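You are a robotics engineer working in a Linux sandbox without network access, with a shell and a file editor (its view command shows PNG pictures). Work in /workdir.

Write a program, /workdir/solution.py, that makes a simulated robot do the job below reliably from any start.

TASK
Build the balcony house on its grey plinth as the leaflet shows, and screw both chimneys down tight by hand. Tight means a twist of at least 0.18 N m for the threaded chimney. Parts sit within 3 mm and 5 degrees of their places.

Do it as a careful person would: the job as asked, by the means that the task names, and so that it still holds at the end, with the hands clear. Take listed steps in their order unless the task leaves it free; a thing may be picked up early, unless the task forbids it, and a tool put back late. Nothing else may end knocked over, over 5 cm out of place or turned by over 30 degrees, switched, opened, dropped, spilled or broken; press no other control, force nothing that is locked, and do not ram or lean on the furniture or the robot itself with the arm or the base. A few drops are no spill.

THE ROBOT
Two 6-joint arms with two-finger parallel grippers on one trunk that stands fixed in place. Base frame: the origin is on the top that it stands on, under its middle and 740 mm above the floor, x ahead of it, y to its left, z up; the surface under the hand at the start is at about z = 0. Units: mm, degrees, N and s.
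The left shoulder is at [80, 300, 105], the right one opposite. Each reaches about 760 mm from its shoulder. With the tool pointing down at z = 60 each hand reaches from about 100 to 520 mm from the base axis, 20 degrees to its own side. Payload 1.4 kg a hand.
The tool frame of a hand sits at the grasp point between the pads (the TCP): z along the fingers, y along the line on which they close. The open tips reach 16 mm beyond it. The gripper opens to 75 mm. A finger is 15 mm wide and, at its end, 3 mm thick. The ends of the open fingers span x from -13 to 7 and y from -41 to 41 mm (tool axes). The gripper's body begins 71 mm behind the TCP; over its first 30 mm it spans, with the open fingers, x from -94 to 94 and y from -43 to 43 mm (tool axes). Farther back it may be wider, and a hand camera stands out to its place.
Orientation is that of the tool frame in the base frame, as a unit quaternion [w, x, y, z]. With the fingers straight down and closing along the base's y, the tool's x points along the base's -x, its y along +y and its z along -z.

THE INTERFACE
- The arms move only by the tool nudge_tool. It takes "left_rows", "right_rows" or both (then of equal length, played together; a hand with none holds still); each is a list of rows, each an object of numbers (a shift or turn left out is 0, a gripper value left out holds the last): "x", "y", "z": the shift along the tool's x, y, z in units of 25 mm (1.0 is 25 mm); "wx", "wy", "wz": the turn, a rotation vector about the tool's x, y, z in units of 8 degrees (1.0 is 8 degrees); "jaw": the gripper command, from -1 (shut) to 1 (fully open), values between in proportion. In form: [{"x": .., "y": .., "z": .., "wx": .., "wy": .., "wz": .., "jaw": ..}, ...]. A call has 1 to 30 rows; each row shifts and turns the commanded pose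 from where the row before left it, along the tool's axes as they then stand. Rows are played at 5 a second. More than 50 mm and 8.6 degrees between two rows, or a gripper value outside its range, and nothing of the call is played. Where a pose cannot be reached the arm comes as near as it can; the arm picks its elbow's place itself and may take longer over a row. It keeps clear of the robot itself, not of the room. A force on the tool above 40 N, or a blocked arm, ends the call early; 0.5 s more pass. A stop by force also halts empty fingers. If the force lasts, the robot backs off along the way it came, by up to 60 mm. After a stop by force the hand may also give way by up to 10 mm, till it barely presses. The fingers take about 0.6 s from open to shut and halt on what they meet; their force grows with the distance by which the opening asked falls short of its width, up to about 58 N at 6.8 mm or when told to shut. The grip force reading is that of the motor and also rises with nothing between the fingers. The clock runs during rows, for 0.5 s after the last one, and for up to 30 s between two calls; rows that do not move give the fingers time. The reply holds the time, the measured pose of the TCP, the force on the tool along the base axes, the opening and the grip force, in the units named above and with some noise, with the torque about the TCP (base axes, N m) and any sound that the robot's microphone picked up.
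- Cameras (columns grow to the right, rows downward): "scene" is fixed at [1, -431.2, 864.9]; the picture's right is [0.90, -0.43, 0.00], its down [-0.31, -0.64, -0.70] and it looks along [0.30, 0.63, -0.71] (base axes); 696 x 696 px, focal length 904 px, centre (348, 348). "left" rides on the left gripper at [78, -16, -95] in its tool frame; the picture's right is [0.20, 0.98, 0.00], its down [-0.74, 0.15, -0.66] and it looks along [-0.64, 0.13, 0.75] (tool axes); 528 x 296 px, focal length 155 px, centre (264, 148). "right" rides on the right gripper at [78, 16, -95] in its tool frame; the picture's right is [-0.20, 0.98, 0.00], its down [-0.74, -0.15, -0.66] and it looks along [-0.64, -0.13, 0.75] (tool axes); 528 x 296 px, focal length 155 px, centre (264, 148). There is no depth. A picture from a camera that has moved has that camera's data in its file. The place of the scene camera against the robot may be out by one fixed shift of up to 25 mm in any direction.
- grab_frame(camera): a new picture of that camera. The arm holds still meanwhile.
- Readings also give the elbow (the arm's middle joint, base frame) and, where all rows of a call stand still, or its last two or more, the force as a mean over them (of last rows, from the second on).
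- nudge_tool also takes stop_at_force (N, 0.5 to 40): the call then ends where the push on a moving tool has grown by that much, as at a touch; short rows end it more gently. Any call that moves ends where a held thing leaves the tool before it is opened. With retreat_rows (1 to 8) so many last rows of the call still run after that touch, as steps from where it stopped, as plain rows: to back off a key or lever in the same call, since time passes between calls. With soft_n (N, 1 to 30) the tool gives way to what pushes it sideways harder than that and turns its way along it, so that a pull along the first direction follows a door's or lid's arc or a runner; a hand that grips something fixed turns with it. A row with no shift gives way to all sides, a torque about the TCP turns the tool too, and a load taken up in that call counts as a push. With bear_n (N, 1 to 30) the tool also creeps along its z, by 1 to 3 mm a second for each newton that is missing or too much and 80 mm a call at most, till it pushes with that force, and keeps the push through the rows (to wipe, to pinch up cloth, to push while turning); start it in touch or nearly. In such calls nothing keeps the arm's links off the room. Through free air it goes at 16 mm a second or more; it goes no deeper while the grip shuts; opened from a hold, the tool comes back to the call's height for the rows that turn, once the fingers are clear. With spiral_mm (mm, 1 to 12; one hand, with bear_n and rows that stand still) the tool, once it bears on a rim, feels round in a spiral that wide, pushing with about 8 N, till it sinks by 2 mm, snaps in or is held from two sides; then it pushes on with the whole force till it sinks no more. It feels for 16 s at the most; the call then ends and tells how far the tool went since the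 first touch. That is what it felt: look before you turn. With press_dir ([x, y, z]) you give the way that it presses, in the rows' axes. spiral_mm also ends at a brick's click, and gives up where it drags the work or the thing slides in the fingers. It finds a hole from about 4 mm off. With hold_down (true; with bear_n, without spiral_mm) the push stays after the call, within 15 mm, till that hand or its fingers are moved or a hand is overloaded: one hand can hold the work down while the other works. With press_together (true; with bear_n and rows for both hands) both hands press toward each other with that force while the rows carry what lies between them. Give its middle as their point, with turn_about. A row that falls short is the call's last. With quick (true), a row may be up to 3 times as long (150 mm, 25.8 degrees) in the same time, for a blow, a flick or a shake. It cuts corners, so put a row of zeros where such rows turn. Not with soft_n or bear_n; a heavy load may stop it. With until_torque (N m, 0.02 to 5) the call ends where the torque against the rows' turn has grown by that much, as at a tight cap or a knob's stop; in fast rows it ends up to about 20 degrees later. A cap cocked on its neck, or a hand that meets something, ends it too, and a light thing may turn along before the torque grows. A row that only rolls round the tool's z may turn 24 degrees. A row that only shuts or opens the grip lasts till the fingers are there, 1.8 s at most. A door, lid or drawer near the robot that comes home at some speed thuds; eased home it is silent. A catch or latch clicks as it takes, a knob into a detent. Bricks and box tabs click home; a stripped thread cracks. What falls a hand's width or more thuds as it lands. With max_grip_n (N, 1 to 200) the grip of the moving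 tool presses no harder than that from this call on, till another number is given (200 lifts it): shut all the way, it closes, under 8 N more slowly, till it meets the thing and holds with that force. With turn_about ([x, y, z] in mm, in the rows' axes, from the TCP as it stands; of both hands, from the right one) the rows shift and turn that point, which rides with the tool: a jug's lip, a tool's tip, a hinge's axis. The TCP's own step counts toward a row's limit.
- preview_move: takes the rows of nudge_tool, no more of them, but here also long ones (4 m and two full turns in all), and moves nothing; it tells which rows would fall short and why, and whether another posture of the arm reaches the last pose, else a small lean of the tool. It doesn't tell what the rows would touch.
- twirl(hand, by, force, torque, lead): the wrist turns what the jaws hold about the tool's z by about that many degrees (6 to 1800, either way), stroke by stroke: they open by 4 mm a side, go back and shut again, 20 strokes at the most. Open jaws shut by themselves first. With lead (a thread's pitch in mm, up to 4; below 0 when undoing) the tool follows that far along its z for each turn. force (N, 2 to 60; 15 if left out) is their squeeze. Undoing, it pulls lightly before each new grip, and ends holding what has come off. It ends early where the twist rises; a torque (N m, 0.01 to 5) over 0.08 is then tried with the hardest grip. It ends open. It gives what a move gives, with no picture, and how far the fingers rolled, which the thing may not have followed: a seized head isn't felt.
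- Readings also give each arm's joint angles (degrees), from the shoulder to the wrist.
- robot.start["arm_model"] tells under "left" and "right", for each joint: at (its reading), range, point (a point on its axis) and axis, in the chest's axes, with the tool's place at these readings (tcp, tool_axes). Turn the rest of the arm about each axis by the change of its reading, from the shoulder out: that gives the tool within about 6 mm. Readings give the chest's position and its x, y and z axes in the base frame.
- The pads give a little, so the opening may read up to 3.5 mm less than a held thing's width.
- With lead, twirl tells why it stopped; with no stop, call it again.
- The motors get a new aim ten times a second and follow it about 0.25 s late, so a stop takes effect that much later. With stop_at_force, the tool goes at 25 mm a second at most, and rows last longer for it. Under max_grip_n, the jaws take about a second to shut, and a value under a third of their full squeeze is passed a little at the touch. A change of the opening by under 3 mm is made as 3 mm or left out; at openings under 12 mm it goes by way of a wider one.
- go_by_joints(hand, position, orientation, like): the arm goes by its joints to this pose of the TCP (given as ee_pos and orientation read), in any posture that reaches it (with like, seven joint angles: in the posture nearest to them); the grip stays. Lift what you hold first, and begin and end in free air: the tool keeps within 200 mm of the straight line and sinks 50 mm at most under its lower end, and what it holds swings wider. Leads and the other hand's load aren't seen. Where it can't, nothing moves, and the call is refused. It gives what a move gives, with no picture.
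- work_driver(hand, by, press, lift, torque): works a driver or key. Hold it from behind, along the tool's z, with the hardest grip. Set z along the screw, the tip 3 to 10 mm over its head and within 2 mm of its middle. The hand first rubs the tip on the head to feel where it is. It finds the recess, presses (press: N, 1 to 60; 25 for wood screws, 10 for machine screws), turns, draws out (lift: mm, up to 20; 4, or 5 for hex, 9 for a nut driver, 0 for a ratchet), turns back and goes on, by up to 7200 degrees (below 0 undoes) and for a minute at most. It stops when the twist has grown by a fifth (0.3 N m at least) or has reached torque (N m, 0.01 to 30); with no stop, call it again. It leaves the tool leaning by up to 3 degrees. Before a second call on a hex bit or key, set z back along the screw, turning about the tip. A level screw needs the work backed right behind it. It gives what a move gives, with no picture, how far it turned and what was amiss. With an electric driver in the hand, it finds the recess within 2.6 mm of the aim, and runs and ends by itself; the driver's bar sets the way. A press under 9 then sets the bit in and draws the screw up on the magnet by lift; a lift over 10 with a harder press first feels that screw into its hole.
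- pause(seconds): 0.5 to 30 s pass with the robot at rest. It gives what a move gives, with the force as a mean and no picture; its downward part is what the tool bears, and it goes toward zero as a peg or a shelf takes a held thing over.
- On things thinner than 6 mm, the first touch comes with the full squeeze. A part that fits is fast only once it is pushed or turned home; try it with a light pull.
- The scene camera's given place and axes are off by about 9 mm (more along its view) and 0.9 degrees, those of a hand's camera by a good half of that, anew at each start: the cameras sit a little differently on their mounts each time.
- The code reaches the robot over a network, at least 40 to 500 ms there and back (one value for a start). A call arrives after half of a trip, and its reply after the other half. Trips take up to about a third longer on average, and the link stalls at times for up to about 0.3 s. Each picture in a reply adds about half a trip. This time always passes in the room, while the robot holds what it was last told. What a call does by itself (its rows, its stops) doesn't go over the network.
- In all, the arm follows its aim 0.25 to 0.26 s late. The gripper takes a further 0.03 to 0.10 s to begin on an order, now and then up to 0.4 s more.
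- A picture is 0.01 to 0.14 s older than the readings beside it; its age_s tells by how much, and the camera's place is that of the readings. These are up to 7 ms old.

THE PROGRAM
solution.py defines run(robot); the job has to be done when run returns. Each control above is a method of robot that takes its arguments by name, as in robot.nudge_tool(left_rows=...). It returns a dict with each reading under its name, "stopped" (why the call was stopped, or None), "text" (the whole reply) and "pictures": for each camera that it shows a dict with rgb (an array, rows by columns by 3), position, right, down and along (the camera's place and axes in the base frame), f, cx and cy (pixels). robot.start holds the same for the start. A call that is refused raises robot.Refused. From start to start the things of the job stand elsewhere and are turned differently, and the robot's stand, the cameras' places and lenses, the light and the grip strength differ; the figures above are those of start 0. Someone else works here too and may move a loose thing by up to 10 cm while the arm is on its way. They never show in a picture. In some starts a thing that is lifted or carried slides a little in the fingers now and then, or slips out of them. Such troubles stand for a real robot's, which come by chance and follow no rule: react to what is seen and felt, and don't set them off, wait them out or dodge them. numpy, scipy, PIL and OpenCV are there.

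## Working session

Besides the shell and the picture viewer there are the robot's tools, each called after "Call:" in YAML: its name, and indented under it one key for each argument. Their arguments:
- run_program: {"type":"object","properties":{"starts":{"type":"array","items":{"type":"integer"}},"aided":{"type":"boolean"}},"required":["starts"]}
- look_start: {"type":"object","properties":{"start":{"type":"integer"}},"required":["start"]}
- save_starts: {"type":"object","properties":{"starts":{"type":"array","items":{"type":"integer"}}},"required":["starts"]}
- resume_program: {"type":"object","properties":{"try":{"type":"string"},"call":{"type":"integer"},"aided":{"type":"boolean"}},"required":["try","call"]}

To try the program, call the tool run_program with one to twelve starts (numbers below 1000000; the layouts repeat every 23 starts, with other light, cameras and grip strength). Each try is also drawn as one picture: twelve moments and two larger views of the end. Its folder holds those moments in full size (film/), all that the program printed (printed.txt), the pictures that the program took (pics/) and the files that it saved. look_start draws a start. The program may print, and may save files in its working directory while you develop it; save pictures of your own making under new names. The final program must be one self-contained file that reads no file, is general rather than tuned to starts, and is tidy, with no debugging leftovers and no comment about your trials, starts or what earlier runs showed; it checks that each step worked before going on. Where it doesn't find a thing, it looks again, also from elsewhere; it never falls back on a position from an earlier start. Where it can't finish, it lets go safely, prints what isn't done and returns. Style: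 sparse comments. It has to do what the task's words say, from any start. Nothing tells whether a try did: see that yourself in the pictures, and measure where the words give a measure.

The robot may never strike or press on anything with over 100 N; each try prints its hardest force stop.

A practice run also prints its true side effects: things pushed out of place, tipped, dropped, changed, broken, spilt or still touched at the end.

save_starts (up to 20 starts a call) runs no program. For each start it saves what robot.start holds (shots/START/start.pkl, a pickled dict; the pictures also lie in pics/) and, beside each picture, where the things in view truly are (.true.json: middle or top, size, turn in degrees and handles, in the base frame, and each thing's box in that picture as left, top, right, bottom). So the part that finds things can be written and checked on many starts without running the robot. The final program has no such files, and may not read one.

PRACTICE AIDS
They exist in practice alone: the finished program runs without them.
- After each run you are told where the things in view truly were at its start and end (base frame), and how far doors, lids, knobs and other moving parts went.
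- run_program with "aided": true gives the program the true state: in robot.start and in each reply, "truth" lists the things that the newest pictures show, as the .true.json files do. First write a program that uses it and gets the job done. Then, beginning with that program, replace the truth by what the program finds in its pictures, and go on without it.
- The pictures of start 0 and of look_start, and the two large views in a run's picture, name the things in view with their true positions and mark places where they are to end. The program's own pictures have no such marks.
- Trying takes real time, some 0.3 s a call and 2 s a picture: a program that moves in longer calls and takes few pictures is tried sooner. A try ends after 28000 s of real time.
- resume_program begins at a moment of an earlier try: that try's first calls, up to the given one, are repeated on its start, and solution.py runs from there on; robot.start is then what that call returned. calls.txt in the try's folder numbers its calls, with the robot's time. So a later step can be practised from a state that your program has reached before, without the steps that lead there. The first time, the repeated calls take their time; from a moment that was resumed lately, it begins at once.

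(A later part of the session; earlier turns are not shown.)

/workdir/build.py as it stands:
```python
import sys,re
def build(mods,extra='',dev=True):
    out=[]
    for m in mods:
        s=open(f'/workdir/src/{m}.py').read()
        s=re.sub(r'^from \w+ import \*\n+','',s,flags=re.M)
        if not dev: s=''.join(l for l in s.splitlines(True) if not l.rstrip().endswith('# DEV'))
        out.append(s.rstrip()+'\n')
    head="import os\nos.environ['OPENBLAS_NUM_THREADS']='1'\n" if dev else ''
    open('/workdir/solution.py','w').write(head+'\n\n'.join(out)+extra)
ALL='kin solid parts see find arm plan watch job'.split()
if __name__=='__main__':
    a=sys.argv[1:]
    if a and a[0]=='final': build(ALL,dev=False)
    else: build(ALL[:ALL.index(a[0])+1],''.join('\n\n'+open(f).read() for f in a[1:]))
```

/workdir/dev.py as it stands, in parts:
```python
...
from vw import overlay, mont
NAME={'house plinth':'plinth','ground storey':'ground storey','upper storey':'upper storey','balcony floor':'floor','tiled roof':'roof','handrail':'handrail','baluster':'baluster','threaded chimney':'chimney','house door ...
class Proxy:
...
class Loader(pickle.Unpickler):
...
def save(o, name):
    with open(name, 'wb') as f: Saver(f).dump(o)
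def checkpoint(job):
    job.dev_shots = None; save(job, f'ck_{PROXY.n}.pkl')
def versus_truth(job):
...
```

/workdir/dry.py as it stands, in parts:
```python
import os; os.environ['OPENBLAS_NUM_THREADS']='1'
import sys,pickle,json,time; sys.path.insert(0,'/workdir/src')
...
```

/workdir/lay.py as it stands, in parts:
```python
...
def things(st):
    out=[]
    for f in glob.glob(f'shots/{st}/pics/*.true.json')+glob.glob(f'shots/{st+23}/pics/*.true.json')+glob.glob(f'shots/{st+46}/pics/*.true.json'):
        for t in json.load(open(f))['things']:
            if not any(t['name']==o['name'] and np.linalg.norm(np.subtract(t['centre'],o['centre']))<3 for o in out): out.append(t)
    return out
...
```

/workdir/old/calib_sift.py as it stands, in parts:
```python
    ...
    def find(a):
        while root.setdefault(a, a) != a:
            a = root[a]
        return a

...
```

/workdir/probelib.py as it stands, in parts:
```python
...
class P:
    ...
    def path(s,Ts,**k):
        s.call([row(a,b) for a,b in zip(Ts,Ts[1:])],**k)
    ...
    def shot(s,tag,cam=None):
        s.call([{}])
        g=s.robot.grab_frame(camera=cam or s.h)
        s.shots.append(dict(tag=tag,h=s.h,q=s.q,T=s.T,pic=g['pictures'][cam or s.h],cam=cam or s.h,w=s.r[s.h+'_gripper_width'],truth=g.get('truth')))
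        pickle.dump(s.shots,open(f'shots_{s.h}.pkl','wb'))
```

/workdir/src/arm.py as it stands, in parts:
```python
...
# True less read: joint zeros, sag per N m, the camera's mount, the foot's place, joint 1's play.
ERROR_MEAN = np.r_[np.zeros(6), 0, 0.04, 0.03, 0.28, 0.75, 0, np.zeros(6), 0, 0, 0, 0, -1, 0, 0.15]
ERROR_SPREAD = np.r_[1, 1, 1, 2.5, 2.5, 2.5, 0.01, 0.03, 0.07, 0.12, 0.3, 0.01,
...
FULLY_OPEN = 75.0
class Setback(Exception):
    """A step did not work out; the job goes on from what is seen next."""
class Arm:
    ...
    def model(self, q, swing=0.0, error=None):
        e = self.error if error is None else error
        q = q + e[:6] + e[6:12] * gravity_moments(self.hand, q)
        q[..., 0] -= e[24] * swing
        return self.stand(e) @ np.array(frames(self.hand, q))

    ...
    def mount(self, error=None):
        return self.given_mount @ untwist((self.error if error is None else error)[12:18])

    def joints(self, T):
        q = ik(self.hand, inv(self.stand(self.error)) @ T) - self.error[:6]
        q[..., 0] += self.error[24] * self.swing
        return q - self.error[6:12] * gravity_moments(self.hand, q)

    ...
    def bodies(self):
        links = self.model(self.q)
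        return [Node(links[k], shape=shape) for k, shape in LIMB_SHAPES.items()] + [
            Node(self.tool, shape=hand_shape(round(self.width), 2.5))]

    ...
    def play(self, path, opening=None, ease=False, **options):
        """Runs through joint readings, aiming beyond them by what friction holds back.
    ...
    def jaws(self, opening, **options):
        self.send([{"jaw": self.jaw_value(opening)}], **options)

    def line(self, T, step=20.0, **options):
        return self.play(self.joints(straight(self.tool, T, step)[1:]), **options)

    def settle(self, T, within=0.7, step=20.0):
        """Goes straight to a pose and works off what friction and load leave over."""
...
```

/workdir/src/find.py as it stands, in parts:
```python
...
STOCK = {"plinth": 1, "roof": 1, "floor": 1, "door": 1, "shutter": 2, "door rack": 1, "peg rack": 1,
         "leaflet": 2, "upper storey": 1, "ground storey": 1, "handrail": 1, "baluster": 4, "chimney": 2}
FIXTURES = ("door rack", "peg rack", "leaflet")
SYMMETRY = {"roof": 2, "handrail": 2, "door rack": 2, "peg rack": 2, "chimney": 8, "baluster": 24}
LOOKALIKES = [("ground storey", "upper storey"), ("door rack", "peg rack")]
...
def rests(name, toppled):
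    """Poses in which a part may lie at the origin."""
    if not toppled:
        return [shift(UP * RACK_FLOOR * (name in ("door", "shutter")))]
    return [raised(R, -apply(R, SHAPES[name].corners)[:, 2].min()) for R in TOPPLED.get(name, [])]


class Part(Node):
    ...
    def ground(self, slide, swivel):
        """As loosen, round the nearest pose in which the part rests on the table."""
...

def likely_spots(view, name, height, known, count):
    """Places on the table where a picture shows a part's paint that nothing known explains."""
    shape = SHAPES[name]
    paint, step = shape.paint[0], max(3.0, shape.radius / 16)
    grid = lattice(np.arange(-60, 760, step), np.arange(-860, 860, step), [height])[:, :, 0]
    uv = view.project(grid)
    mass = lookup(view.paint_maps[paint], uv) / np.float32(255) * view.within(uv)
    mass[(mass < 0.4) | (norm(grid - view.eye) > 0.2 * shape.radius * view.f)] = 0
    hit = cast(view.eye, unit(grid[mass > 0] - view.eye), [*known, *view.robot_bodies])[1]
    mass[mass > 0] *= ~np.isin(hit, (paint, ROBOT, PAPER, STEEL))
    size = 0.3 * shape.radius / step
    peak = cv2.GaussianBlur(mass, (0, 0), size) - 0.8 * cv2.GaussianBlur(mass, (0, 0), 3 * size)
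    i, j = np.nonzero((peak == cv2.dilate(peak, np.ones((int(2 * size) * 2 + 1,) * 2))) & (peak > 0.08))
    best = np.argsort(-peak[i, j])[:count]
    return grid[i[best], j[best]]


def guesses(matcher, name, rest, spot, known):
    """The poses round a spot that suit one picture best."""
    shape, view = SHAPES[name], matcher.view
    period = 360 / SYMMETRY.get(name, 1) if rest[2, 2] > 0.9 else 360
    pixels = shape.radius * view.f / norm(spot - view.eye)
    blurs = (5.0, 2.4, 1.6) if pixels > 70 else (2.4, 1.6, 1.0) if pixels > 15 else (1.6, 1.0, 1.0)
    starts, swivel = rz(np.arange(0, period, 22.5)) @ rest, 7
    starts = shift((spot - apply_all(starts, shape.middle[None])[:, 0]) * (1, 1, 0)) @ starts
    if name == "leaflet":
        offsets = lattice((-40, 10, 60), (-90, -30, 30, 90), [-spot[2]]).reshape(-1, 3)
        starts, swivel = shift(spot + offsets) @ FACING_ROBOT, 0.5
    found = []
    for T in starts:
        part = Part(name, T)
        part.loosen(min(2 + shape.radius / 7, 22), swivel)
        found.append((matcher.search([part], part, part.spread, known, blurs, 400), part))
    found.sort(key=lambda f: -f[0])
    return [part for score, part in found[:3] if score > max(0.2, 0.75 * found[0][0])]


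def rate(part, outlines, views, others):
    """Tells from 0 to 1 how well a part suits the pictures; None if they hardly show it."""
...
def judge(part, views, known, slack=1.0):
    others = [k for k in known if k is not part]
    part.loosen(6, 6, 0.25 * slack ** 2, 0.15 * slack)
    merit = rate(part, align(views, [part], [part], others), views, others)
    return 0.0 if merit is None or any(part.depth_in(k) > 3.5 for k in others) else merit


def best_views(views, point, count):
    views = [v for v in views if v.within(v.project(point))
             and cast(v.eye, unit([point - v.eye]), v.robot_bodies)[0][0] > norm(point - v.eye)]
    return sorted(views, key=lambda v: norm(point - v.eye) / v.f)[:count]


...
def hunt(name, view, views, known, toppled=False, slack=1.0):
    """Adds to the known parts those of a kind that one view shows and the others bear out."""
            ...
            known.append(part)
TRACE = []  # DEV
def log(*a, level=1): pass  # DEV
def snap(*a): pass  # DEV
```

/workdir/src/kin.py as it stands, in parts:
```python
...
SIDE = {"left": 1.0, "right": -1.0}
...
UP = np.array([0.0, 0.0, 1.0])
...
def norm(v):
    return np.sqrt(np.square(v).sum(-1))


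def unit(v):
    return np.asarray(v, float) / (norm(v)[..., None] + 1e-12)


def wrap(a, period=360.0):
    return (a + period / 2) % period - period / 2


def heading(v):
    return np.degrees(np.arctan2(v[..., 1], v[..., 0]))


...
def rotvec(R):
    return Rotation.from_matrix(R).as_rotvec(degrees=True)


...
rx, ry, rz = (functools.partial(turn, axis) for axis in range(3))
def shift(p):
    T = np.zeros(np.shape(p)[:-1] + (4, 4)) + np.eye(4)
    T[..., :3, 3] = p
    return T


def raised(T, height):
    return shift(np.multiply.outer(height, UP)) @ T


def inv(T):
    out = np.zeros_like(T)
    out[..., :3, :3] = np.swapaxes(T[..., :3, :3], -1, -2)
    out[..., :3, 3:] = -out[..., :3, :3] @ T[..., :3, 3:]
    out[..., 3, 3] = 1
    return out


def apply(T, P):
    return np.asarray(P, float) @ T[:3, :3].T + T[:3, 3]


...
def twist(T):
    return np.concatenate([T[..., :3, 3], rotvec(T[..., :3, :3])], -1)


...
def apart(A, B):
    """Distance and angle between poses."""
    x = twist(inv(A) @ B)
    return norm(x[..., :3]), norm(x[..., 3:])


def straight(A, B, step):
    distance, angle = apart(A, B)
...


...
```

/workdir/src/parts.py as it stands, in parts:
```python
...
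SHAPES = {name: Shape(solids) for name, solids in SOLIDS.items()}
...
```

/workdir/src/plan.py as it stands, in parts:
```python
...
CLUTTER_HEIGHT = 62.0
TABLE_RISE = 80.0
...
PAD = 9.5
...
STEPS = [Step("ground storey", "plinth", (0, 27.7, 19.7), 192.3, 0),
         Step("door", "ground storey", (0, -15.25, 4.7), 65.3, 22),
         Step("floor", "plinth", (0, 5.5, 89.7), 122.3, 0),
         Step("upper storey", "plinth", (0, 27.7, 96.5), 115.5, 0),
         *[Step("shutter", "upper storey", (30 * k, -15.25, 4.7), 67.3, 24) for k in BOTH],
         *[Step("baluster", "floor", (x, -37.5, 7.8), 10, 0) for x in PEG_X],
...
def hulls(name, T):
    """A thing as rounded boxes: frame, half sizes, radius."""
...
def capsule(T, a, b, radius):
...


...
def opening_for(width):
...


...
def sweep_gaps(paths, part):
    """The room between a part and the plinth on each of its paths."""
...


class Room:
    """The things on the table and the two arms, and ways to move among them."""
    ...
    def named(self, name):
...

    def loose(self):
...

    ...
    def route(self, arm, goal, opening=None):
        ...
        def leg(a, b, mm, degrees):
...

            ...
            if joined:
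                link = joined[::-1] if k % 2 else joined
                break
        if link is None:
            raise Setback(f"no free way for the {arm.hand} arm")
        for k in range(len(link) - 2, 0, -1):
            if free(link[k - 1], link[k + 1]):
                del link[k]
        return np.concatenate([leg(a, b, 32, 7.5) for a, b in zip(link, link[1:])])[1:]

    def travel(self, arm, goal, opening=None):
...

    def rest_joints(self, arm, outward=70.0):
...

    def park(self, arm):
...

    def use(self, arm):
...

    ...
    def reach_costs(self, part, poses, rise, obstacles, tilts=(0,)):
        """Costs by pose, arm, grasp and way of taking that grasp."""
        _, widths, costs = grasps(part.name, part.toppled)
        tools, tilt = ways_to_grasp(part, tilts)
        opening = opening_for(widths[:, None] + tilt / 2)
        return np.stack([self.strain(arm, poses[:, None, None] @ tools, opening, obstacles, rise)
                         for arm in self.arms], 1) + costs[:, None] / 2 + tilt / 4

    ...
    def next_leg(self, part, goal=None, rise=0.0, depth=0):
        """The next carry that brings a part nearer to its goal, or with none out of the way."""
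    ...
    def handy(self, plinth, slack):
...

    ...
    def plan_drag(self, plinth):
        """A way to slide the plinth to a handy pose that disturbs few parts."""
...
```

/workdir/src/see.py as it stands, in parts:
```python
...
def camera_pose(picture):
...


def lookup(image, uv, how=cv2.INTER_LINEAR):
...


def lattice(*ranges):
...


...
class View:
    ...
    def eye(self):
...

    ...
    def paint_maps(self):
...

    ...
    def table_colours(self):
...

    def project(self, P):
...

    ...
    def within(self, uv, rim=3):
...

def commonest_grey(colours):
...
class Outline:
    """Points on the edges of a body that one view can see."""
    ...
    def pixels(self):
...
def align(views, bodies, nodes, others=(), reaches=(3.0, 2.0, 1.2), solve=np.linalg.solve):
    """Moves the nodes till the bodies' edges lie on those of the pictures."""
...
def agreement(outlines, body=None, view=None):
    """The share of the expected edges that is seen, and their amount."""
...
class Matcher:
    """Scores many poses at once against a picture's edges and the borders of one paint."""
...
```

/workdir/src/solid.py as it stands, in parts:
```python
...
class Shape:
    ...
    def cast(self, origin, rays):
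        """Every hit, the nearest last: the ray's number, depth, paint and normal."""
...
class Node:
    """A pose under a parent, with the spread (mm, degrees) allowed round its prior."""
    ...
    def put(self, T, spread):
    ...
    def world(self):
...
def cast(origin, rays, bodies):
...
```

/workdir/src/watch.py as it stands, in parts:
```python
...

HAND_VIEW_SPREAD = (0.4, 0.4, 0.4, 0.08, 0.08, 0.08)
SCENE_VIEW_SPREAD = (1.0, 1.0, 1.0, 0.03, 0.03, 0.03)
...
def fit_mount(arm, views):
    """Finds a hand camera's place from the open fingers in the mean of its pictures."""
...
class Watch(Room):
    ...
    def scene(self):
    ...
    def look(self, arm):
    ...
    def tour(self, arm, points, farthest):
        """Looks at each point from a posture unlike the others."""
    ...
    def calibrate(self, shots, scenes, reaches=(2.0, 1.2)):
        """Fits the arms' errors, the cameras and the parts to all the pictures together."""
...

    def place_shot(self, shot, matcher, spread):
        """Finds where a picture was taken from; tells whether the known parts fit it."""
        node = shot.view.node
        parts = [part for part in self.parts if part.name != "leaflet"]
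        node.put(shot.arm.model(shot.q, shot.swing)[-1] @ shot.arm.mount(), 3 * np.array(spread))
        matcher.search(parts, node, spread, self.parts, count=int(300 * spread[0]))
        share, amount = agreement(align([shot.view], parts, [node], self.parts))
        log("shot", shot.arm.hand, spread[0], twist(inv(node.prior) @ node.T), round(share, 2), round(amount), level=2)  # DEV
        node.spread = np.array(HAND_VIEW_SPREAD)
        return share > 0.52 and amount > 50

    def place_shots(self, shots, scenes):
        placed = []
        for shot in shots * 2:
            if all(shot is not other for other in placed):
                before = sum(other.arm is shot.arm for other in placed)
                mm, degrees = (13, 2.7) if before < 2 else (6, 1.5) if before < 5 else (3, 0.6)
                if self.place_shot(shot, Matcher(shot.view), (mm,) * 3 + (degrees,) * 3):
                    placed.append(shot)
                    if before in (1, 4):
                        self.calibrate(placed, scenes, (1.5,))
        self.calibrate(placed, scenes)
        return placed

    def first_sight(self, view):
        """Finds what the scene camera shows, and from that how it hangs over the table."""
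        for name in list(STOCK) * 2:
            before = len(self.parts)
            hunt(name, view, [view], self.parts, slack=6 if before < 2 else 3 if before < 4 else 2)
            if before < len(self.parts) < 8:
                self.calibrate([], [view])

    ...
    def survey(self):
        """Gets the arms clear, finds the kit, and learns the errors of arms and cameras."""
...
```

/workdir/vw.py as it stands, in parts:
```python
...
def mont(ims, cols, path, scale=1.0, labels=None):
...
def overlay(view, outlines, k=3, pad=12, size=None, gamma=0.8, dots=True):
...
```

```bash
cd /workdir && cat runs/010_start4/log.txt
```

```text
[7 14s cpu5] first sight 14 ['roof', 'ground storey', 'baluster', 'chimney']
     still moving [0.92 0.19]
     still moving [1.67 0.3 ]
     still moving [1.35 0.17]
     still moving [0.78 0.12]
     still moving [1.65 0.37]
     still moving [1.64 0.4 ]
[32 58s cpu6] mount left [-1.93 -1.72 -2.98 -0.14  0.25 -0.01] [  0.9  149.41]
     still moving [1.71 0.3 ]
     still moving [1.12 0.3 ]
     still moving [1.65 0.18]
     still moving [1.28 0.53]
[57 108s cpu7] mount right [-8.   -4.24  0.66  0.39  0.22  0.15] [  0.92 152.37]
     shot left 13 [-3.01 -3.09  2.34 -0.89  1.34 -0.84] 0.75 394
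     shot left 13 [-10.41  -1.03   3.5   -0.37   1.32  -2.62] 0.83 482
     shot left 6 [-1.59  1.58  1.73  0.06  0.23 -0.13] 0.8 300
     shot left 6 [-0.93  0.35  2.06  0.07  0.33  0.11] 0.83 479
     shot left 6 [ 0.08  1.43  1.43  0.04  0.23 -0.04] 0.79 231
     shot left 3 [ 0.09  0.56 -0.24 -0.17  0.25 -0.02] 0.71 306
     shot left 3 [ 0.14  0.07  0.59 -0.07  0.17  0.03] 0.79 348
     shot left 3 [ 0.27 -0.8   0.11 -0.17  0.17 -0.19] 0.79 258
     shot left 3 [ 0.63 -0.97  0.28 -0.15  0.14 -0.1 ] 0.81 402
     shot right 13 [ 6.38  3.52  5.83 -0.08  0.22  0.98] 0.85 272
     shot right 13 [ 9.99 -0.96  1.85  0.21  0.23  1.62] 0.86 265
     shot right 6 [ 0.59 -1.58  1.71  0.08 -0.47 -0.1 ] 0.86 519
     shot right 6 [ 1.24 -1.75  0.65  0.05 -0.33 -0.19] 0.86 302
     shot right 6 [-0.81 -1.97 -0.51 -0.06 -0.09 -0.29] 0.85 260
     shot right 3 [ 0.08  0.36  0.83  0.08 -0.05  0.04] 0.85 445
     shot right 3 [ 0.75 -0.62 -0.12  0.02 -0.03  0.13] 0.88 370
     shot right 3 [0.04 0.33 0.66 0.13 0.1  0.08] 0.89 152
     shot right 3 [ 1.71 -0.5   0.12 -0.01 -0.16  0.11] 0.82 161
     review plinth [0.82 0.3 ]
     review floor [0.9  0.33]
     review door [0.22 0.15]
     review shutter [0.87 0.84]
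     review shutter [0.85 0.81]
     review peg rack [0.65 0.91]
     review leaflet [0.59]
     review leaflet [0.53]
     review upper storey [0.3  0.43 0.75 0.4 ]
     review handrail [0.87]
     review baluster [0.8]
     review baluster [0.8]
     review baluster [0.75]
     review door rack [0.76 0.  ]
[57 108s cpu13] reviewed 18 13 ['roof', 'door', 'ground storey', 'baluster', 'chimney']
     shot right 2 [ 0.34 -0.29 -0.12  0.02 -0.05 -0.06] 0.83 489
     shot right 2 [ 0.87 -0.11  0.29 -0.02 -0.13 -0.3 ] 0.86 444
     shot right 2 [-0.59 -0.18  0.4  -0.07  0.15 -0.1 ] 0.81 732
     shot right 2 [-0.18 -0.32  0.54  0.05 -0.04 -0.14] 0.81 328
     shot right 2 [ 1.23 -0.56  1.04  0.24 -0.26  0.03] 0.86 261
     still moving [1.04 0.24]
     still moving [0.61 0.09]
     still moving [1.24 0.31]
     shot left 2 [ 0.62 -0.02 -0.37 -0.02  0.   -0.05] 0.75 664
     shot left 2 [ 0.62  0.38  1.08 -0.13  0.08  0.03] 0.82 649
     shot left 2 [-1.84  0.48 -0.61 -0.09  0.22 -0.16] 0.82 282
     shot left 2 [ 0.55  0.19 -0.12 -0.05  0.02  0.34] 0.77 480
     shot left 2 [-0.03 -0.36  0.26 -0.04  0.04 -0.05] 0.8 676
[81 200s cpu43] calibrated 28 [    0.83 12985.18] ['ground storey'] rms [0.18 0.13 0.15 0.04 0.04 0.04]
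     left [-0.22  0.18 -0.12 -1.57 -0.    1.96 -0.    0.04  0.07  0.4   0.96 -0.   -2.92 -1.58 -2.83 -0.07  0.67 -0.09 -1.77  0.74  0.32 -0.06 -0.69  0.    0.13]
     right [ 0.06  0.44  0.47 -2.26  0.04  1.72 -0.    0.03  0.08  0.29  0.98 -0.   -7.86 -3.99  0.95  0.6   0.16  0.1   0.76 -1.25  2.35 -0.15 -1.21  0.    0.16]
[84 212s cpu43] vs truth flo 3,-0,-0/1 | shu 5,0,-0/0 | han 3,0,-1/0 | shu 5,0,-0/0 | pli 4,0,-0/-0 | bal 5,0,-0 | bal 4,0,-0 | bal 4,-0,-0 | upp 3,1,0/-0 | doo 5,0,-1/-180 | chi 4,-1,0/22 | chi 4,-1,0/-22 | roo 2,1,0/0 | bal 6,0,0
[84 212s cpu43] [('peg rack', array([ 365.09, -405.01,   -0.87])), ('door rack', array([ 435.4 , -404.78,   -0.09])), ('leaflet', array([ 643.14, -215.22,    1.47])), ('leaflet', array([ 599.41, -881.41,    0.21]))]
```

```bash
cd /workdir && cat > off.py <<'E'
"""offline access to saved state: exec the dev build"""
import os,sys; os.environ['OPENBLAS_NUM_THREADS']='1'
import re
_src=''
for _m in 'kin solid parts see find arm plan watch job'.split():
    if os.path.exists(f'/workdir/src/{_m}.py'): exec(compile(re.sub(r'^from \w+ import \*$','',open(f'/workdir/src/{_m}.py').read(),flags=re.M),f'/workdir/src/{_m}.py','exec'))
exec(open('/workdir/dev.py').read())
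def log(*a,level=1): print(*a)
def load(f): return Loader(open(f,'rb')).load()
def drawn(v,parts):
    im=v.rgb.copy(); rb=v.robot_bodies
    for b in list(parts)+rb:
        v.robot_bodies=rb if b in parts else []
        for uv in Outline(v,b,parts).pixels()[0].astype(int): im[uv[1],uv[0]]=(0,255,0) if b in parts else (255,0,255)
    v.robot_bodies=rb; return im
E
cat > t1.py <<'E'
exec(open('off.py').read())
w=load('runs/010_start4/survey.pkl'); shots,scene=w.dev_shots
V=[scene]+[s.view for s in shots]
d=w.named('door')[0]; vs=best_views(V,d.middle,6); O=[Outline(v,d,w.parts) for v in vs]
a=np.vstack([np.hstack([overlay(v,O,size=(232,232),dots=k) for v in vs[:3]]) for k in (0,1)]+[np.hstack([overlay(v,O,size=(232,232),dots=0) for v in vs[3:]])])
mont([drawn(scene,w.parts),a],2,'v/a.png')
for ang in (0,180):
    p=Part('door',d.T@rz(ang)); print(judge(p,vs,[k for k in w.parts if k is not d]),p.dbg)
TRACE.clear(); hunt('ground storey',scene,V,w.parts); print([(s,m,getattr(p,'dbg',0)) for n,s,m,p in TRACE])
E
python t1.py
```

```text
0.8458421622908507 (0.8458421622908507, 0.8827495538704767, 106.93383710960454)
0.7862591081742345 (0.7862591081742345, 0.9175536372396151, 136.1530277698146)
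[(array([577.98,  63.79,  35.01]), 0.05526220501906581, (0.1119671733497508, 0.3435572040069618, 343.5575397911449)), (array([685.16,  53.59,  35.01]), 0.09702722759568458, (0.16708711815960173, 0.4306984324369285, 226.89873167009975)), (array([ 516.73, -293.47,   35.01]), 0.13942229572041467, (0.26816975912085916, 0.36990312471280407, 516.4152154714828)), (array([419.76, 242.43,  35.01]), 0.0, (0.24138671280373433, 0.25053122728114524, 154.30165015224196))]
```

View /workdir/v/a.png

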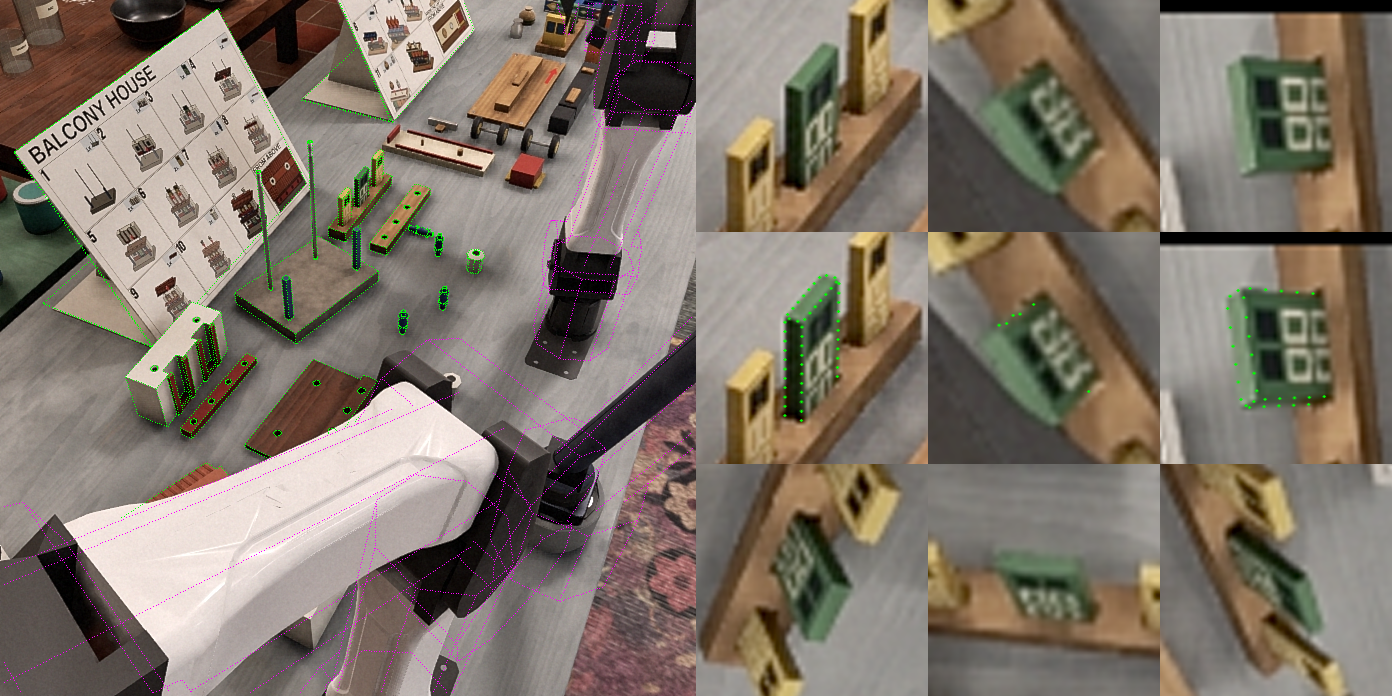

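```bash
cd /workdir && cat > t2.py <<'E'
exec(open('off.py').read())
from lay import things
class Fake:
    def __init__(s,st): s.start=pickle.load(open(f'/workdir/shots/{st}/start.pkl','rb'))
C=[(az,r) for r in (190,290) for az in (15,45,75,105,135)]; print(C)
for st in range(26):
    R=Room(Fake(st)); eye=camera_pose(R.robot.start['pictures']['scene'])[:3,3]; P=np.array([t['centre'] for t in things(st) if t['name'] in NAME])
    out=[]
    for a in R.arms:
        o=[]
        for az,r in C:
            a.q=a.joints(shift(a.foot)@rz(az*SIDE[a.hand])@shift((r,0,285))@ry(145)); a.node.T=a.model(a.q)[-1]
            o.append(int((cast(eye,unit(P-eye),a.bodies())[3]>=0).sum()))
        out.append(o)
    print(st,eye.round(),out)
print(a.joints(shift(a.foot)@shift((190,0,285))@ry(145)),a.q)
E
python t2.py
```

```text
[(15, 190), (45, 190), (75, 190), (105, 190), (135, 190), (15, 290), (45, 290), (75, 290), (105, 290), (135, 290)]
0 [   1. -431.  865.] [[0, 0, 0, 2, 2, 1, 1, 0, 1, 1], [1, 0, 0, 0, 1, 0, 0, 0, 0, 0]]
1 [-186.  417.  636.] [[3, 6, 8, 5, 3, 3, 4, 3, 4, 3], [0, 0, 0, 0, 0, 0, 0, 0, 0, 0]]
2 [ -71. -309.  782.] [[0, 0, 0, 1, 1, 0, 0, 0, 0, 0], [0, 0, 0, 2, 2, 0, 0, 0, 0, 0]]
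3 [ 76. 492. 874.] [[3, 1, 1, 0, 1, 2, 2, 0, 0, 0], [0, 0, 0, 0, 0, 0, 0, 0, 0, 0]]
4 [-10. 496. 757.] [[5, 5, 4, 4, 4, 4, 3, 2, 2, 3], [0, 0, 0, 0, 0, 0, 0, 0, 0, 0]]
5 [-360. -610.  990.] [[0, 1, 0, 2, 3, 0, 1, 0, 0, 0], [2, 4, 5, 5, 4, 1, 1, 3, 2, 2]]
6 [-103. -458.  761.] [[0, 0, 1, 1, 2, 1, 1, 1, 1, 1], [2, 1, 2, 2, 4, 1, 0, 1, 0, 2]]
7 [-246.  524. 1208.] [[2, 2, 2, 2, 2, 2, 2, 1, 1, 1], [0, 0, 0, 0, 0, 0, 0, 0, 0, 0]]
8 [-167. -346.  773.] [[0, 0, 1, 1, 2, 1, 0, 1, 1, 1], [0, 1, 3, 6, 4, 1, 1, 1, 1, 1]]
9 [ -60. -366.  847.] [[0, 0, 0, 0, 1, 0, 0, 0, 0, 0], [0, 0, 0, 2, 1, 0, 0, 0, 0, 0]]
10 [-114. -299.  845.] [[0, 0, 0, 1, 1, 0, 0, 0, 0, 0], [0, 0, 0, 0, 2, 0, 0, 0, 0, 0]]
11 [  96. -373.  861.] [[0, 0, 0, 0, 0, 0, 0, 0, 0, 0], [0, 0, 0, 0, 0, 0, 0, 0, 0, 0]]
12 [ -9. 501. 840.] [[5, 1, 1, 1, 2, 1, 1, 0, 0, 0], [0, 0, 0, 0, 0, 0, 0, 0, 0, 0]]
13 [-75. 428. 750.] [[5, 4, 3, 3, 3, 3, 3, 3, 2, 2], [0, 0, 0, 0, 0, 0, 0, 0, 0, 0]]
14 [-621. -669. 1349.] [[2, 1, 1, 1, 1, 1, 1, 1, 1, 1], [1, 2, 2, 3, 4, 1, 1, 1, 2, 2]]
15 [-151.  440.  636.] [[6, 9, 11, 8, 4, 4, 5, 4, 5, 4], [0, 0, 0, 0, 0, 0, 0, 0, 0, 0]]
16 [ -86. -936.  952.] [[0, 0, 0, 0, 0, 0, 0, 0, 0, 0], [3, 6, 6, 2, 3, 4, 7, 5, 3, 3]]
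17 [ -24.   41. 1342.] [[1, 1, 0, 0, 0, 1, 0, 0, 0, 0], [0, 0, 0, 0, 0, 0, 0, 0, 0, 0]]
18 [-160. -397.  732.] [[0, 0, 0, 1, 1, 0, 0, 0, 0, 0], [3, 6, 6, 6, 4, 3, 4, 4, 4, 4]]
19 [ -76.  550. 1144.] [[2, 1, 1, 0, 1, 1, 1, 0, 0, 0], [0, 0, 0, 1, 1, 0, 0, 0, 0, 0]]
20 [  27. -376.  863.] [[0, 0, 0, 0, 1, 0, 0, 0, 0, 0], [0, 0, 0, 0, 1, 0, 0, 0, 0, 0]]
21 [-106. -342.  776.] [[0, 0, 0, 1, 1, 0, 0, 0, 0, 0], [0, 0, 0, 2, 4, 0, 0, 1, 1, 1]]
22 [  44. -335.  892.] [[1, 1, 1, 1, 1, 1, 1, 1, 1, 1], [0, 0, 0, 0, 0, 0, 0, 0, 0, 0]]
23 [  35. -427.  882.] [[1, 0, 0, 2, 2, 0, 0, 0, 1, 0], [0, 0, 0, 0, 0, 0, 0, 0, 0, 0]]
24 [-23. 234. 901.] [[0, 0, 0, 0, 1, 0, 0, 0, 0, 0], [0, 0, 0, 0, 0, 0, 0, 0, 0, 0]]
25 [-126. -361.  685.] [[0, 0, 0, 0, 0, 0, 0, 0, 0, 0], [2, 4, 7, 8, 6, 1, 5, 3, 5, 4]]
[  0.   -25.96  89.27  82.29  90.     0.  ] [-133.59   -9.94   78.53   75.19   91.4     0.73]
```

```bash
cd /workdir && python - <<'E'
s=open('src/find.py').read()
a=s.index('def likely_spots'); b=s.index('def guesses')
s=s[:a]+'''def sightings(view, name, toppled, known):
    """Places on the table where a picture shows a part's paint that nothing known explains."""
    shape = SHAPES[name]
    height = np.mean([apply(rest, shape.middle)[2] for rest in rests(name, toppled)])
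    paint, step = shape.paint[0], max(3.0, shape.radius / 16)
    grid = lattice(np.arange(-60, 720, step), np.arange(-860, 860, step), [16 if name == "plinth" else height])[:, :, 0]
    uv = view.project(grid)
    mass = lookup(view.paint_maps[paint], uv) / np.float32(255) * view.within(uv)
    mass[(mass < 0.4) | (norm(grid - view.eye) > min(0.15 * shape.radius, 3.2) * view.f)] = 0
    hit = cast(view.eye, unit(grid[mass > 0] - view.eye), [*known, *view.robot_bodies])[1]
    mass[mass > 0] *= ~np.isin(hit, (paint, ROBOT, PAPER, STEEL))
    size = 0.3 * shape.radius / step
    peak = cv2.GaussianBlur(mass, (0, 0), size) - 0.8 * cv2.GaussianBlur(mass, (0, 0), 3 * size)
    i, j = np.nonzero((peak == cv2.dilate(peak, np.ones((int(2 * size) * 2 + 1,) * 2))) & (peak > 0.08))
    return [(peak[i[k], j[k]], grid[i[k], j[k]], view) for k in np.argsort(-peak[i, j])[:7]]


def gathered(seen, radius):
    """Joins sightings of the same place: spots with their views, the likeliest first."""
    while seen:
        peaks, spots = (np.array([s[k] for s in seen]) for k in (0, 1))
        near = norm(spots[:, None] - spots) < radius
        group = near[(near @ peaks ** 2).argmax()]
        yield sorted((s[1:] for s, inside in zip(seen, group) if inside),
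                     key=lambda s: norm(s[0] - s[1].eye) / s[1].f + 9 * (not best_views([s[1]], s[0], 1, 30)))
        seen = [s for s, inside in zip(seen, group) if not inside]


'''+s[b:]
a=s.index('def best_views'); b=s.index('TRACE = []')
s=s[:a]+'''def best_views(views, point, count, rim=3):
    views = [v for v in views if v.within(v.project(point), rim)
             and cast(v.eye, unit([point - v.eye]), v.robot_bodies)[0][0] > norm(point - v.eye)]
    return sorted(views, key=lambda v: norm(point - v.eye) / v.f)[:count]


def lacking(name, known):
    return STOCK[name] - sum(part.name == name for part in known)


def least_merit(name):
    return 0.3 if name == "leaflet" else 0.5


def best_reading(part, views, others, slack=1.0):
    """Tries a part as its lookalike and turned round; gives the merit and the best of them."""
    names = next((group for group in LOOKALIKES if part.name in group), [part.name])
    turns = [np.eye(4)] if part.name in (*SYMMETRY, "leaflet") and not part.toppled else [np.eye(4), rz(180)]
    if part.toppled:
        turns += [rx(180), ry(180)]
    middle, rated = part.shape.middle, []
    for name, half_turn in itertools.product(names, turns):
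        option = Part(name, part.T @ shift(middle) @ half_turn @ shift(-middle))
        merit = judge(option, views, others, slack)
        amount = sum(Outline(view, option, others).weight.sum() for view in views) if len(turns) > 1 else 1
        rated.append((merit * amount ** 0.5, merit, option))
    log("reading", part.name, [np.round(r[:2], 2) for r in rated], level=2)  # DEV
    return max(rated, key=lambda r: r[0])[1:]


def hunt(names, views, known, toppled=False, slack=1.0):
    """Adds to the known parts those of these kinds that one view shows and others bear out."""
    seen = {name: [] for name in names if rests(name, toppled) and lacking(name, known)}
    for view, name in itertools.product(views, seen):
        seen[name] += sightings(view, name, toppled, known)
    for name, shape in ((name, SHAPES[name]) for name in seen):
        for group in itertools.islice(gathered(seen[name], 8 + shape.radius / 2), lacking(name, known) + 3):
            for spot, view in group[:2 * bool(lacking(name, known))]:
                matcher, some = Matcher(view, shape.paint[0]), list(dict.fromkeys([view] + best_views(views, spot, 5)))
                rated = [(judge(part, some[:3], known, slack), part) for rest in rests(name, toppled)
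                         for part in guesses(matcher, name, rest, spot, known)]
                merit, part = max(rated, key=lambda r: r[0], default=(0, None))
                if merit > 0.6 * least_merit(name):
                    merit, part = best_reading(part, some, known, slack)
                log("hunt", name, toppled, spot, len(group), merit, level=2)  # DEV
                if merit > least_merit(name) and lacking(part.name, known):
                    known.append(part)
                    break


def review(known, views):
    """Takes the best reading of each part, and drops what the views don't bear out."""
    rated = [best_reading(part, best_views(views, part.middle, 7), [k for k in known if k is not part])
             for part in known]
    known.clear()
    for merit, part in sorted(rated, key=lambda r: -r[0]):
        if merit > 0.8 * least_merit(part.name) and lacking(part.name, known):
            known.append(part)
'''+s[b:].replace('TRACE = []  # DEV\n','')
open('src/find.py','w').write(s)

s=open('src/watch.py').read()
a=s.index('    def first_sight')
s=s[:a]+'''    def first_sight(self, views):
        """Finds what the scene camera shows, and from that how it hangs over the table."""
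        grey = self.greys["scene"] = commonest_grey(np.concatenate([view.table_colours() for view in views]))
        for view in views:
            view.node, view.grey = self.scene_node, grey
        for name in STOCK:
            before = len(self.parts)
            hunt([name], views, self.parts, slack=6 if before < 2 else 3 if before < 4 else 2)
            if before < len(self.parts) < 9:
                self.calibrate([], views)
        log("first sight", len(self.parts), self.missing())  # DEV
        if len(self.parts) < 3:
            raise Setback("the kit is not in sight")

    def first_tour(self, arm):
        middles = np.array([part.middle for part in self.parts if part.name != "leaflet"])
        near = np.resize(middles[np.argsort(norm(middles - arm.foot))], (8, 3))
        shots = self.tour(arm, (near + near.mean(0)) / 2, 430)
        views = [shot.view for shot in shots]
        fit_mount(arm, views)
        grey = self.greys[arm.hand] = commonest_grey(np.concatenate([view.table_colours() for view in views]))
        for view in views:
            view.grey, view.robot_bodies[-1].T = grey, inv(arm.mount())
        return shots

    def missing(self):
        return [name for name in STOCK if lacking(name, self.parts) > (name == "leaflet")]

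    def hunt_missing(self, views):
        for toppled in (False, True):
            hunt(self.missing(), views, self.parts, toppled)

    def search(self, hint=None):
        """Looks for missing parts round a hint, then all over the table."""
        stops = [] if hint is None else [hint, hint]
        if self.parts:
            middle = np.mean([part.middle for part in self.parts], 0)
            stops += sorted(lattice((170, 430), np.arange(-600, 601, 300), [0]).reshape(-1, 3),
                            key=lambda p: norm(p - (middle if hint is None else hint)))
        for point in stops:
            if not set(self.missing()) - set(FIXTURES):
                return
            arm = min(self.arms, key=lambda a: norm(a.foot - point))
            shots = self.tour(arm, [point * (1, 1, 0)] * 3, 340)
            self.hunt_missing([shot.view for shot in shots] + [self.scene()])
            log("searched", point, self.missing())  # DEV

    def survey(self):
        """Gets the arms clear, finds the kit, and learns the errors of arms and cameras."""
        scenes = [self.scene()]
        for arm in self.arms:
            arm.line(raised(arm.tool, max(0, 165 - arm.tool[2, 3])), 30, opening=FULLY_OPEN)
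            outward = SIDE[arm.hand] * heading(arm.tool[:3, 3] - arm.foot)
            arm.play(np.linspace(arm.q, self.rest_joints(arm, outward), 9)[1:])
        for arm in self.arms:
            self.park(arm)
        scenes.append(self.scene())
        self.first_sight(scenes)
        middle = np.mean([part.middle for part in self.parts], 0)
        order = sorted(self.arms, key=lambda arm: norm(arm.foot - middle))
        shots = self.place_shots([shot for arm in order for shot in self.first_tour(arm)], scenes)
        views = scenes[1:] + [shot.view for shot in shots]
        self.dev_shots = shots, scenes  # DEV
        review(self.parts, views)
        log("reviewed", len(shots), len(self.parts), self.missing())  # DEV
        self.hunt_missing(views)
        log("hunted", self.missing())  # DEV
        self.search()
        if not self.named("plinth") or not self.named("leaflet"):
            raise Setback("the plinth or the leaflet is not in sight")
        self.unknown_height = CLUTTER_HEIGHT
        for arm in order[::-1]:
            big = sorted((p.middle for p in self.parts if 60 < p.shape.radius < 200), key=lambda p: norm(p - arm.foot))
            shots += [shot for shot in self.tour(arm, big[:6 if arm is order[0] else 3], 230)
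                      if self.place_shot(shot, (2, 2, 2, 0.4, 0.4, 0.4))]
        outlines = self.calibrate(shots, scenes, (2.0, 1.4, 1.2))
        log("calibrated", len(shots), agreement(outlines), self.missing(), "rms", np.sqrt(np.mean([twist(inv(s.view.node.prior) @ s.view.node.T) ** 2 for s in shots], 0)))  # DEV
        for arm in self.arms: log(arm.hand, arm.error, level=2)  # DEV
        if agreement(outlines)[0] < 0.5:
            raise Setback("the pictures do not agree with one another")
        corners = np.concatenate([apply(p.world, p.shape.corners) for p in self.parts if p.name != "leaflet"])
        self.strip = np.array([(40, corners[:, 1].min()), (455, corners[:, 1].max())])
'''
s=s.replace("def place_shot(self, shot, matcher, spread)","def place_shot(self, shot, spread)").replace("matcher.search(parts, node","Matcher(shot.view).search(parts, node").replace("self.place_shot(shot, Matcher(shot.view), ","self.place_shot(shot, ")
s=s.replace("HAND_VIEW_SPREAD = (0.4, 0.4, 0.4, 0.08, 0.08, 0.08)","HAND_VIEW_SPREAD = (0.3, 0.3, 0.3, 0.07, 0.07, 0.07)")
open('src/watch.py','w').write(s)
s=open('src/plan.py').read()
s=s.replace("return np.concatenate([leg(a, b, 32, 7.5) for a, b in zip(link, link[1:])])[1:]","return np.concatenate([leg(a, b, 34, 8) for a, b in zip(link, link[1:])] + [ends[1:]])[1:]")
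open('src/plan.py','w').write(s)
s=open('src/arm.py').read()
s=s.replace("0, 0.04, 0.03, 0.28, 0.75, 0,","0, 0.04, 0.05, 0.3, 0.85, 0,")
open('src/arm.py','w').write(s)
E
cat > src/job.py <<'E'
from watch import *

# ---------------------------------------------------------------- the job

OVER_ENTRY = 18.0
GRIP_SPREAD = (1.2, 0.4, 1.2, 0.6, 1.5, 0.6)
FEEL_OFFSETS = [(0, 0), (0, 0), (1.3, 0), (-1.3, 0), (0, 1.3), (0, -1.3), (2, 2), (-2, -2), (2, -2), (-2, 2)]


class Job(Watch):
    def __init__(self, robot):
        super().__init__(robot)
        self.fitted, self.drag = {}, None

    @property
    def plinth(self):
        return self.named("plinth")[0]

    def house(self):
        return [self.plinth, *self.fitted.values()]

    def seat(self, step):
        return self.named(step.host)[0].world @ shift(step.seat)

    def lose(self, part, why):
        self.parts.remove(part)
        self.hint = part.middle
        raise Setback(f"the {part.name} {why}")

    def refind(self, part, views):
        """Refines where a part lies on the table."""
        bodies = self.house() if part.name == "plinth" else [part]
        before = part.T
        part.ground(2.5, 2.5)
        outlines = align(views, bodies, [part] + [view.node for view in views], self.parts, (4.0, 2.5, 1.5, 1.2))
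        merit = rate(part, [o for o in outlines if o.view is views[-1]], views[-1:], self.parts)
        log("refind", part.name, twist(inv(before) @ part.T), merit, getattr(part, "dbg", 0))  # DEV
        snap("refind" + part.name, views, outlines) if len(views) > 1 or (merit or 0) < 0.4 else 0  # DEV
        if merit is not None and merit < 0.3:
            self.lose(part, "is not where it was")

    def grip(self, arm, part, take, opening, width):
        """Comes down on a part from above, looking at it on the way, and shuts the jaws."""
        self.travel(self.use(arm), arm.joints(raised(part.world @ take, TABLE_RISE)), opening)
        planned, views = part.world, [self.look(arm)]
        self.refind(part, views)
        over = min(apply(part.world, part.shape.corners)[:, 2].max() - apply(part.world @ take, PAD * UP)[2] + 14, 50)
        arm.settle(raised(part.world @ take, over), 2.0)
        self.refind(part, views + [self.look(arm)])
        if apart(planned @ take, part.world @ take)[0] > 6:
            raise Setback(f"the {part.name} has moved")
        arm.settle(raised(part.world @ take, over), 1.5)
        arm.settle(part.world @ take, 0.8, 12)
        log("at grasp", twist(inv(part.world @ take) @ arm.tool), (arm.tool - part.world @ take)[:3, 3])  # DEV
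        arm.jaws(0)
        log("shut", arm.width, width, (arm.tool - part.world @ take)[:3, 3])  # DEV
        if not -4.5 < arm.width - width < 3.5:
            arm.jaws(opening)
            raise Setback(f"the {part.name} is not in the fingers as it should be")

    def pick(self, leg):
        arm, part = leg.arm, leg.part
        self.grip(arm, part, leg.take, leg.opening, leg.width)
        off = apply(inv(arm.tool) @ part.world @ leg.take, PAD * UP) * (1, 0, 1)
        part.parent = Node(shift(off), arm.node, GRIP_SPREAD)
        part.T, arm.held = shift(-PAD * UP) @ inv(leg.grasp), part
        arm.line(raised(arm.tool, TABLE_RISE), 16)
        self.check_hold(leg)
        self.measure_hold(arm, [self.look(arm)])

    def check_hold(self, leg):
        if leg.arm.width < leg.width - 5:
            leg.arm.held = None
            self.lose(leg.part, "slipped out of the fingers")

    def measure_hold(self, arm, views, with_house=False):
        """Refines where the held part sits in the fingers, and where the house stands."""
        part, hold = arm.held, arm.held.parent
        hold.put(hold.T, GRIP_SPREAD)
        self.plinth.ground(1.0, 0.6)
        bodies, nodes = ([part, *self.house()], [hold, self.plinth]) if with_house else ([part], [hold])
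        outlines = align(views, bodies, nodes + [view.node for view in views[1:]], self.parts, (4.0, 2.5, 1.5, 1.2))
        log("hold", part.name, twist(shift(-PAD * UP) @ hold.T), [np.round(agreement(outlines, part, v), 2) for v in views], *(["plinth", twist(inv(self.plinth.prior) @ self.plinth.T), [np.round(agreement([o for o in outlines if o.body is not part], None, v), 2) for v in views]] if with_house else []))  # DEV
        snap("hold" + part.name, views, outlines)  # DEV

    def let_go(self, leg, rise):
        arm, part = leg.arm, leg.part
        part.T, part.parent, arm.held = part.world, None, None
        arm.jaws(opening_for(leg.width))
        arm.line(raised(arm.tool, rise), 20)

    def tool_for(self, arm, pose):
        return pose @ inv(arm.held.world) @ arm.tool

    def set_down(self, leg):
        arm, place = leg.arm, leg.place @ leg.twin
        self.travel(arm, arm.joints(raised(place @ leg.grasp, TABLE_RISE)))
        self.check_hold(leg)
        self.measure_hold(arm, [self.look(arm)])
        arm.settle(raised(self.tool_for(arm, place), 8), 1.5)
        lag = self.lower(arm, self.tool_for(arm, place), -2.5, 5)
        log("set down", lag)  # DEV
        self.let_go(leg, TABLE_RISE)
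        leg.part.T = place
        self.refind(leg.part, [self.look(arm)])

    def lower(self, arm, tool, height, step):
        """Goes down to a height over a tool pose and stops pressing; tells how far short it is."""
        arm.line(raised(tool, height), step)
        lag = arm.tool[2, 3] - tool[2, 3] - height
        log("lower", height, (arm.tool - raised(tool, height))[:3, 3], rotvec((arm.tool @ inv(tool))[:3, :3]), arm.force)  # DEV
        if lag > 2:
            arm.play([arm.q], ease=True)
        return lag

    def fit(self, leg, step):
        """Brings the held part over its guide, feels it in and lowers it to its seat."""
        arm, part = leg.arm, leg.part

        def seated():
            return self.tool_for(arm, self.seat(step) @ leg.twin)

        self.travel(arm, arm.joints(raised(self.seat(step) @ leg.twin @ leg.grasp, step.entry + OVER_ENTRY)))
        self.check_hold(leg)
        self.measure_hold(arm, [self.look(arm), self.scene()], True)
        inside = max(step.entry - 10, -2.5)
        for offset in FEEL_OFFSETS:
            arm.settle(raised(seated(), step.entry + 5), 1.0, 8)
            self.check_hold(leg)
            self.measure_hold(arm, [self.look(arm), self.scene()], True)
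            tool = shift(self.plinth.world[:3, :2] @ offset) @ seated()
            arm.settle(raised(tool, step.entry + 4), 0.5, 8)
            self.dev_relative(part, step)  # DEV
            if self.lower(arm, tool, inside, 4) < 5 or step.name == "chimney":
                break
            arm.line(raised(tool, step.entry + 10), 8)
        else:
            raise Setback(f"the {part.name} would not go in")
        for height in np.linspace(inside, step.release or -2.5, math.ceil((inside - step.release) / 45) + 1)[1:]:
            self.lower(arm, tool, height, 9)
        self.dev_relative(part, step)  # DEV
        self.let_go(leg, min(step.entry + OVER_ENTRY, 60))
        self.inspect(arm, part, step, leg.twin)

    def inspect(self, arm, part, step, twin):
        part.parent = self.plinth
        part.put(inv(self.plinth.world) @ self.seat(step) @ twin, (0.5, 0.5, 3, 0.4, 0.4, 0.5))
        self.fitted[step] = part
        self.plinth.ground(2, 1.5)
        views = [self.look(arm), self.scene()]
        outlines = align(views, self.house(), [part, self.plinth, views[1].node], self.parts, (4.0, 2.5, 1.5, 1.2))
        log("inspect", part.name, twist(inv(part.prior) @ part.T), agreement(outlines, part), "plinth", twist(inv(self.plinth.prior) @ self.plinth.T), agreement(outlines))  # DEV
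        snap("inspect" + part.name, views, outlines)  # DEV
        self.dev_relative(part, step)  # DEV
        part.T[2, 3] = part.prior[2, 3]

    def slide_plinth(self):
        drag, plinth = self.drag, self.plinth
        arm, opening = drag.arm, opening_for(drag.width)
        self.grip(arm, plinth, drag.grasp, opening, drag.width)
        tools = drag.path @ inv(plinth.world) @ arm.tool
        arm.play(arm.joints(np.concatenate([straight(a, b, 4)[1:] for a, b in zip(tools, tools[1:])])))
        arm.settle(tools[-1], 2.0)
        arm.play([arm.q], ease=True)
        plinth.T, self.drag = arm.tool @ inv(tools[-1]) @ drag.path[-1], None
        log("dragged", twist(inv(drag.path[-1]) @ plinth.T), arm.width)  # DEV
        arm.jaws(opening)
        arm.line(raised(arm.tool, TABLE_RISE))
        self.reserved = self.reserved[-2:]
        self.refind(plinth, [self.look(arm), self.scene()])

    def prepare_site(self):
        if self.drag is None:
            self.drag = self.plan_drag(self.plinth)
            self.reserved = [hulls("plinth", T)[0] for T in self.drag.path] + [
                capsule(np.eye(4), self.drag.path[-1][:3, 3], self.drag.arm.foot, 45)]
            log("drag planned", apart(self.drag.path[0], self.drag.path[-1]))  # DEV
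        in_way = [p for p in self.loose() if not p.racked and sweep_gaps(self.drag.path[None, 1:], p)[0] < 6]
        if in_way:
            self.carry(self.next_leg(in_way[0]))
        else:
            self.slide_plinth()

    def carry(self, leg, step=None):
        log("LEG", leg.part.name, leg.arm.hand, "final" if leg.final else leg.place[:2, 3], "pinch", apply(leg.grasp, PAD * UP), "lean", np.degrees(np.arccos(-leg.grasp[2, 2])), self.dbg)  # DEV
        self.pick(leg)
        if leg.final:
            self.fit(leg, step)
        else:
            self.set_down(leg)

    def advance(self, step):
        if not self.fitted and not self.handy(self.plinth, 7):
            return self.prepare_site()
        seat = self.seat(step)
        part = min((p for p in self.loose() if p.name == step.name), key=lambda p: norm(p.middle - seat[:3, 3]))
        self.carry(self.next_leg(part, raised(seat, step.release), step.entry - step.release + OVER_ENTRY), step)

    def build(self):
        for _ in range(60):
            checkpoint(self)  # DEV
            step = next((step for step in STEPS if step not in self.fitted), None)
            if step is None:
                return
            self.advance(step)
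    def dev_relative(self, part, step): relative_truth(self, part, step)  # DEV
E
cat >> dev.py <<'E'
def relative_truth(job, part, step):
    tr = PROXY.truth or []
    pl = [t for t in tr if t['name'] == 'house plinth']; c = [t for t in tr if NAME.get(t['name']) == part.name]
    if pl and c:
        t = min(c, key=lambda t: norm(part.middle - t['centre'])); P = shift(np.subtract(pl[0]['centre'], (0, 0, 106))) @ rz(pl[0]['yaw'])
        seat = apply(inv(job.plinth.world) @ job.seat(step), part.shape.middle)
        log('   TRUE rel', apply(inv(P), t['centre']) - seat, wrap(t['yaw'] - pl[0]['yaw']), 'est', apply(inv(job.plinth.world), part.middle) - seat, 'plinth', pl[0]['centre'], pl[0]['yaw'])
def run(robot):
    global PROXY
    PROXY = Proxy(robot)
    try:
        if robot.start.get('clock', 1) > 0:
            f = open('/workdir/resume.txt').read().split(); PROXY.n = int(f[1])
            job = Loader(open(f'/workdir/runs/{f[0]}/ck_{f[1]}.pkl', 'rb')).load()
        else:
            job = Job(PROXY)
            try: job.survey()
            finally: save(job, 'survey.pkl')
            if PROXY.truth: job.scene(); versus_truth(job)
        job.build()
    except Exception: log(traceback.format_exc())
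E
python build.py job dev.py && python -c "import solution"
```

```text
(no output)
```

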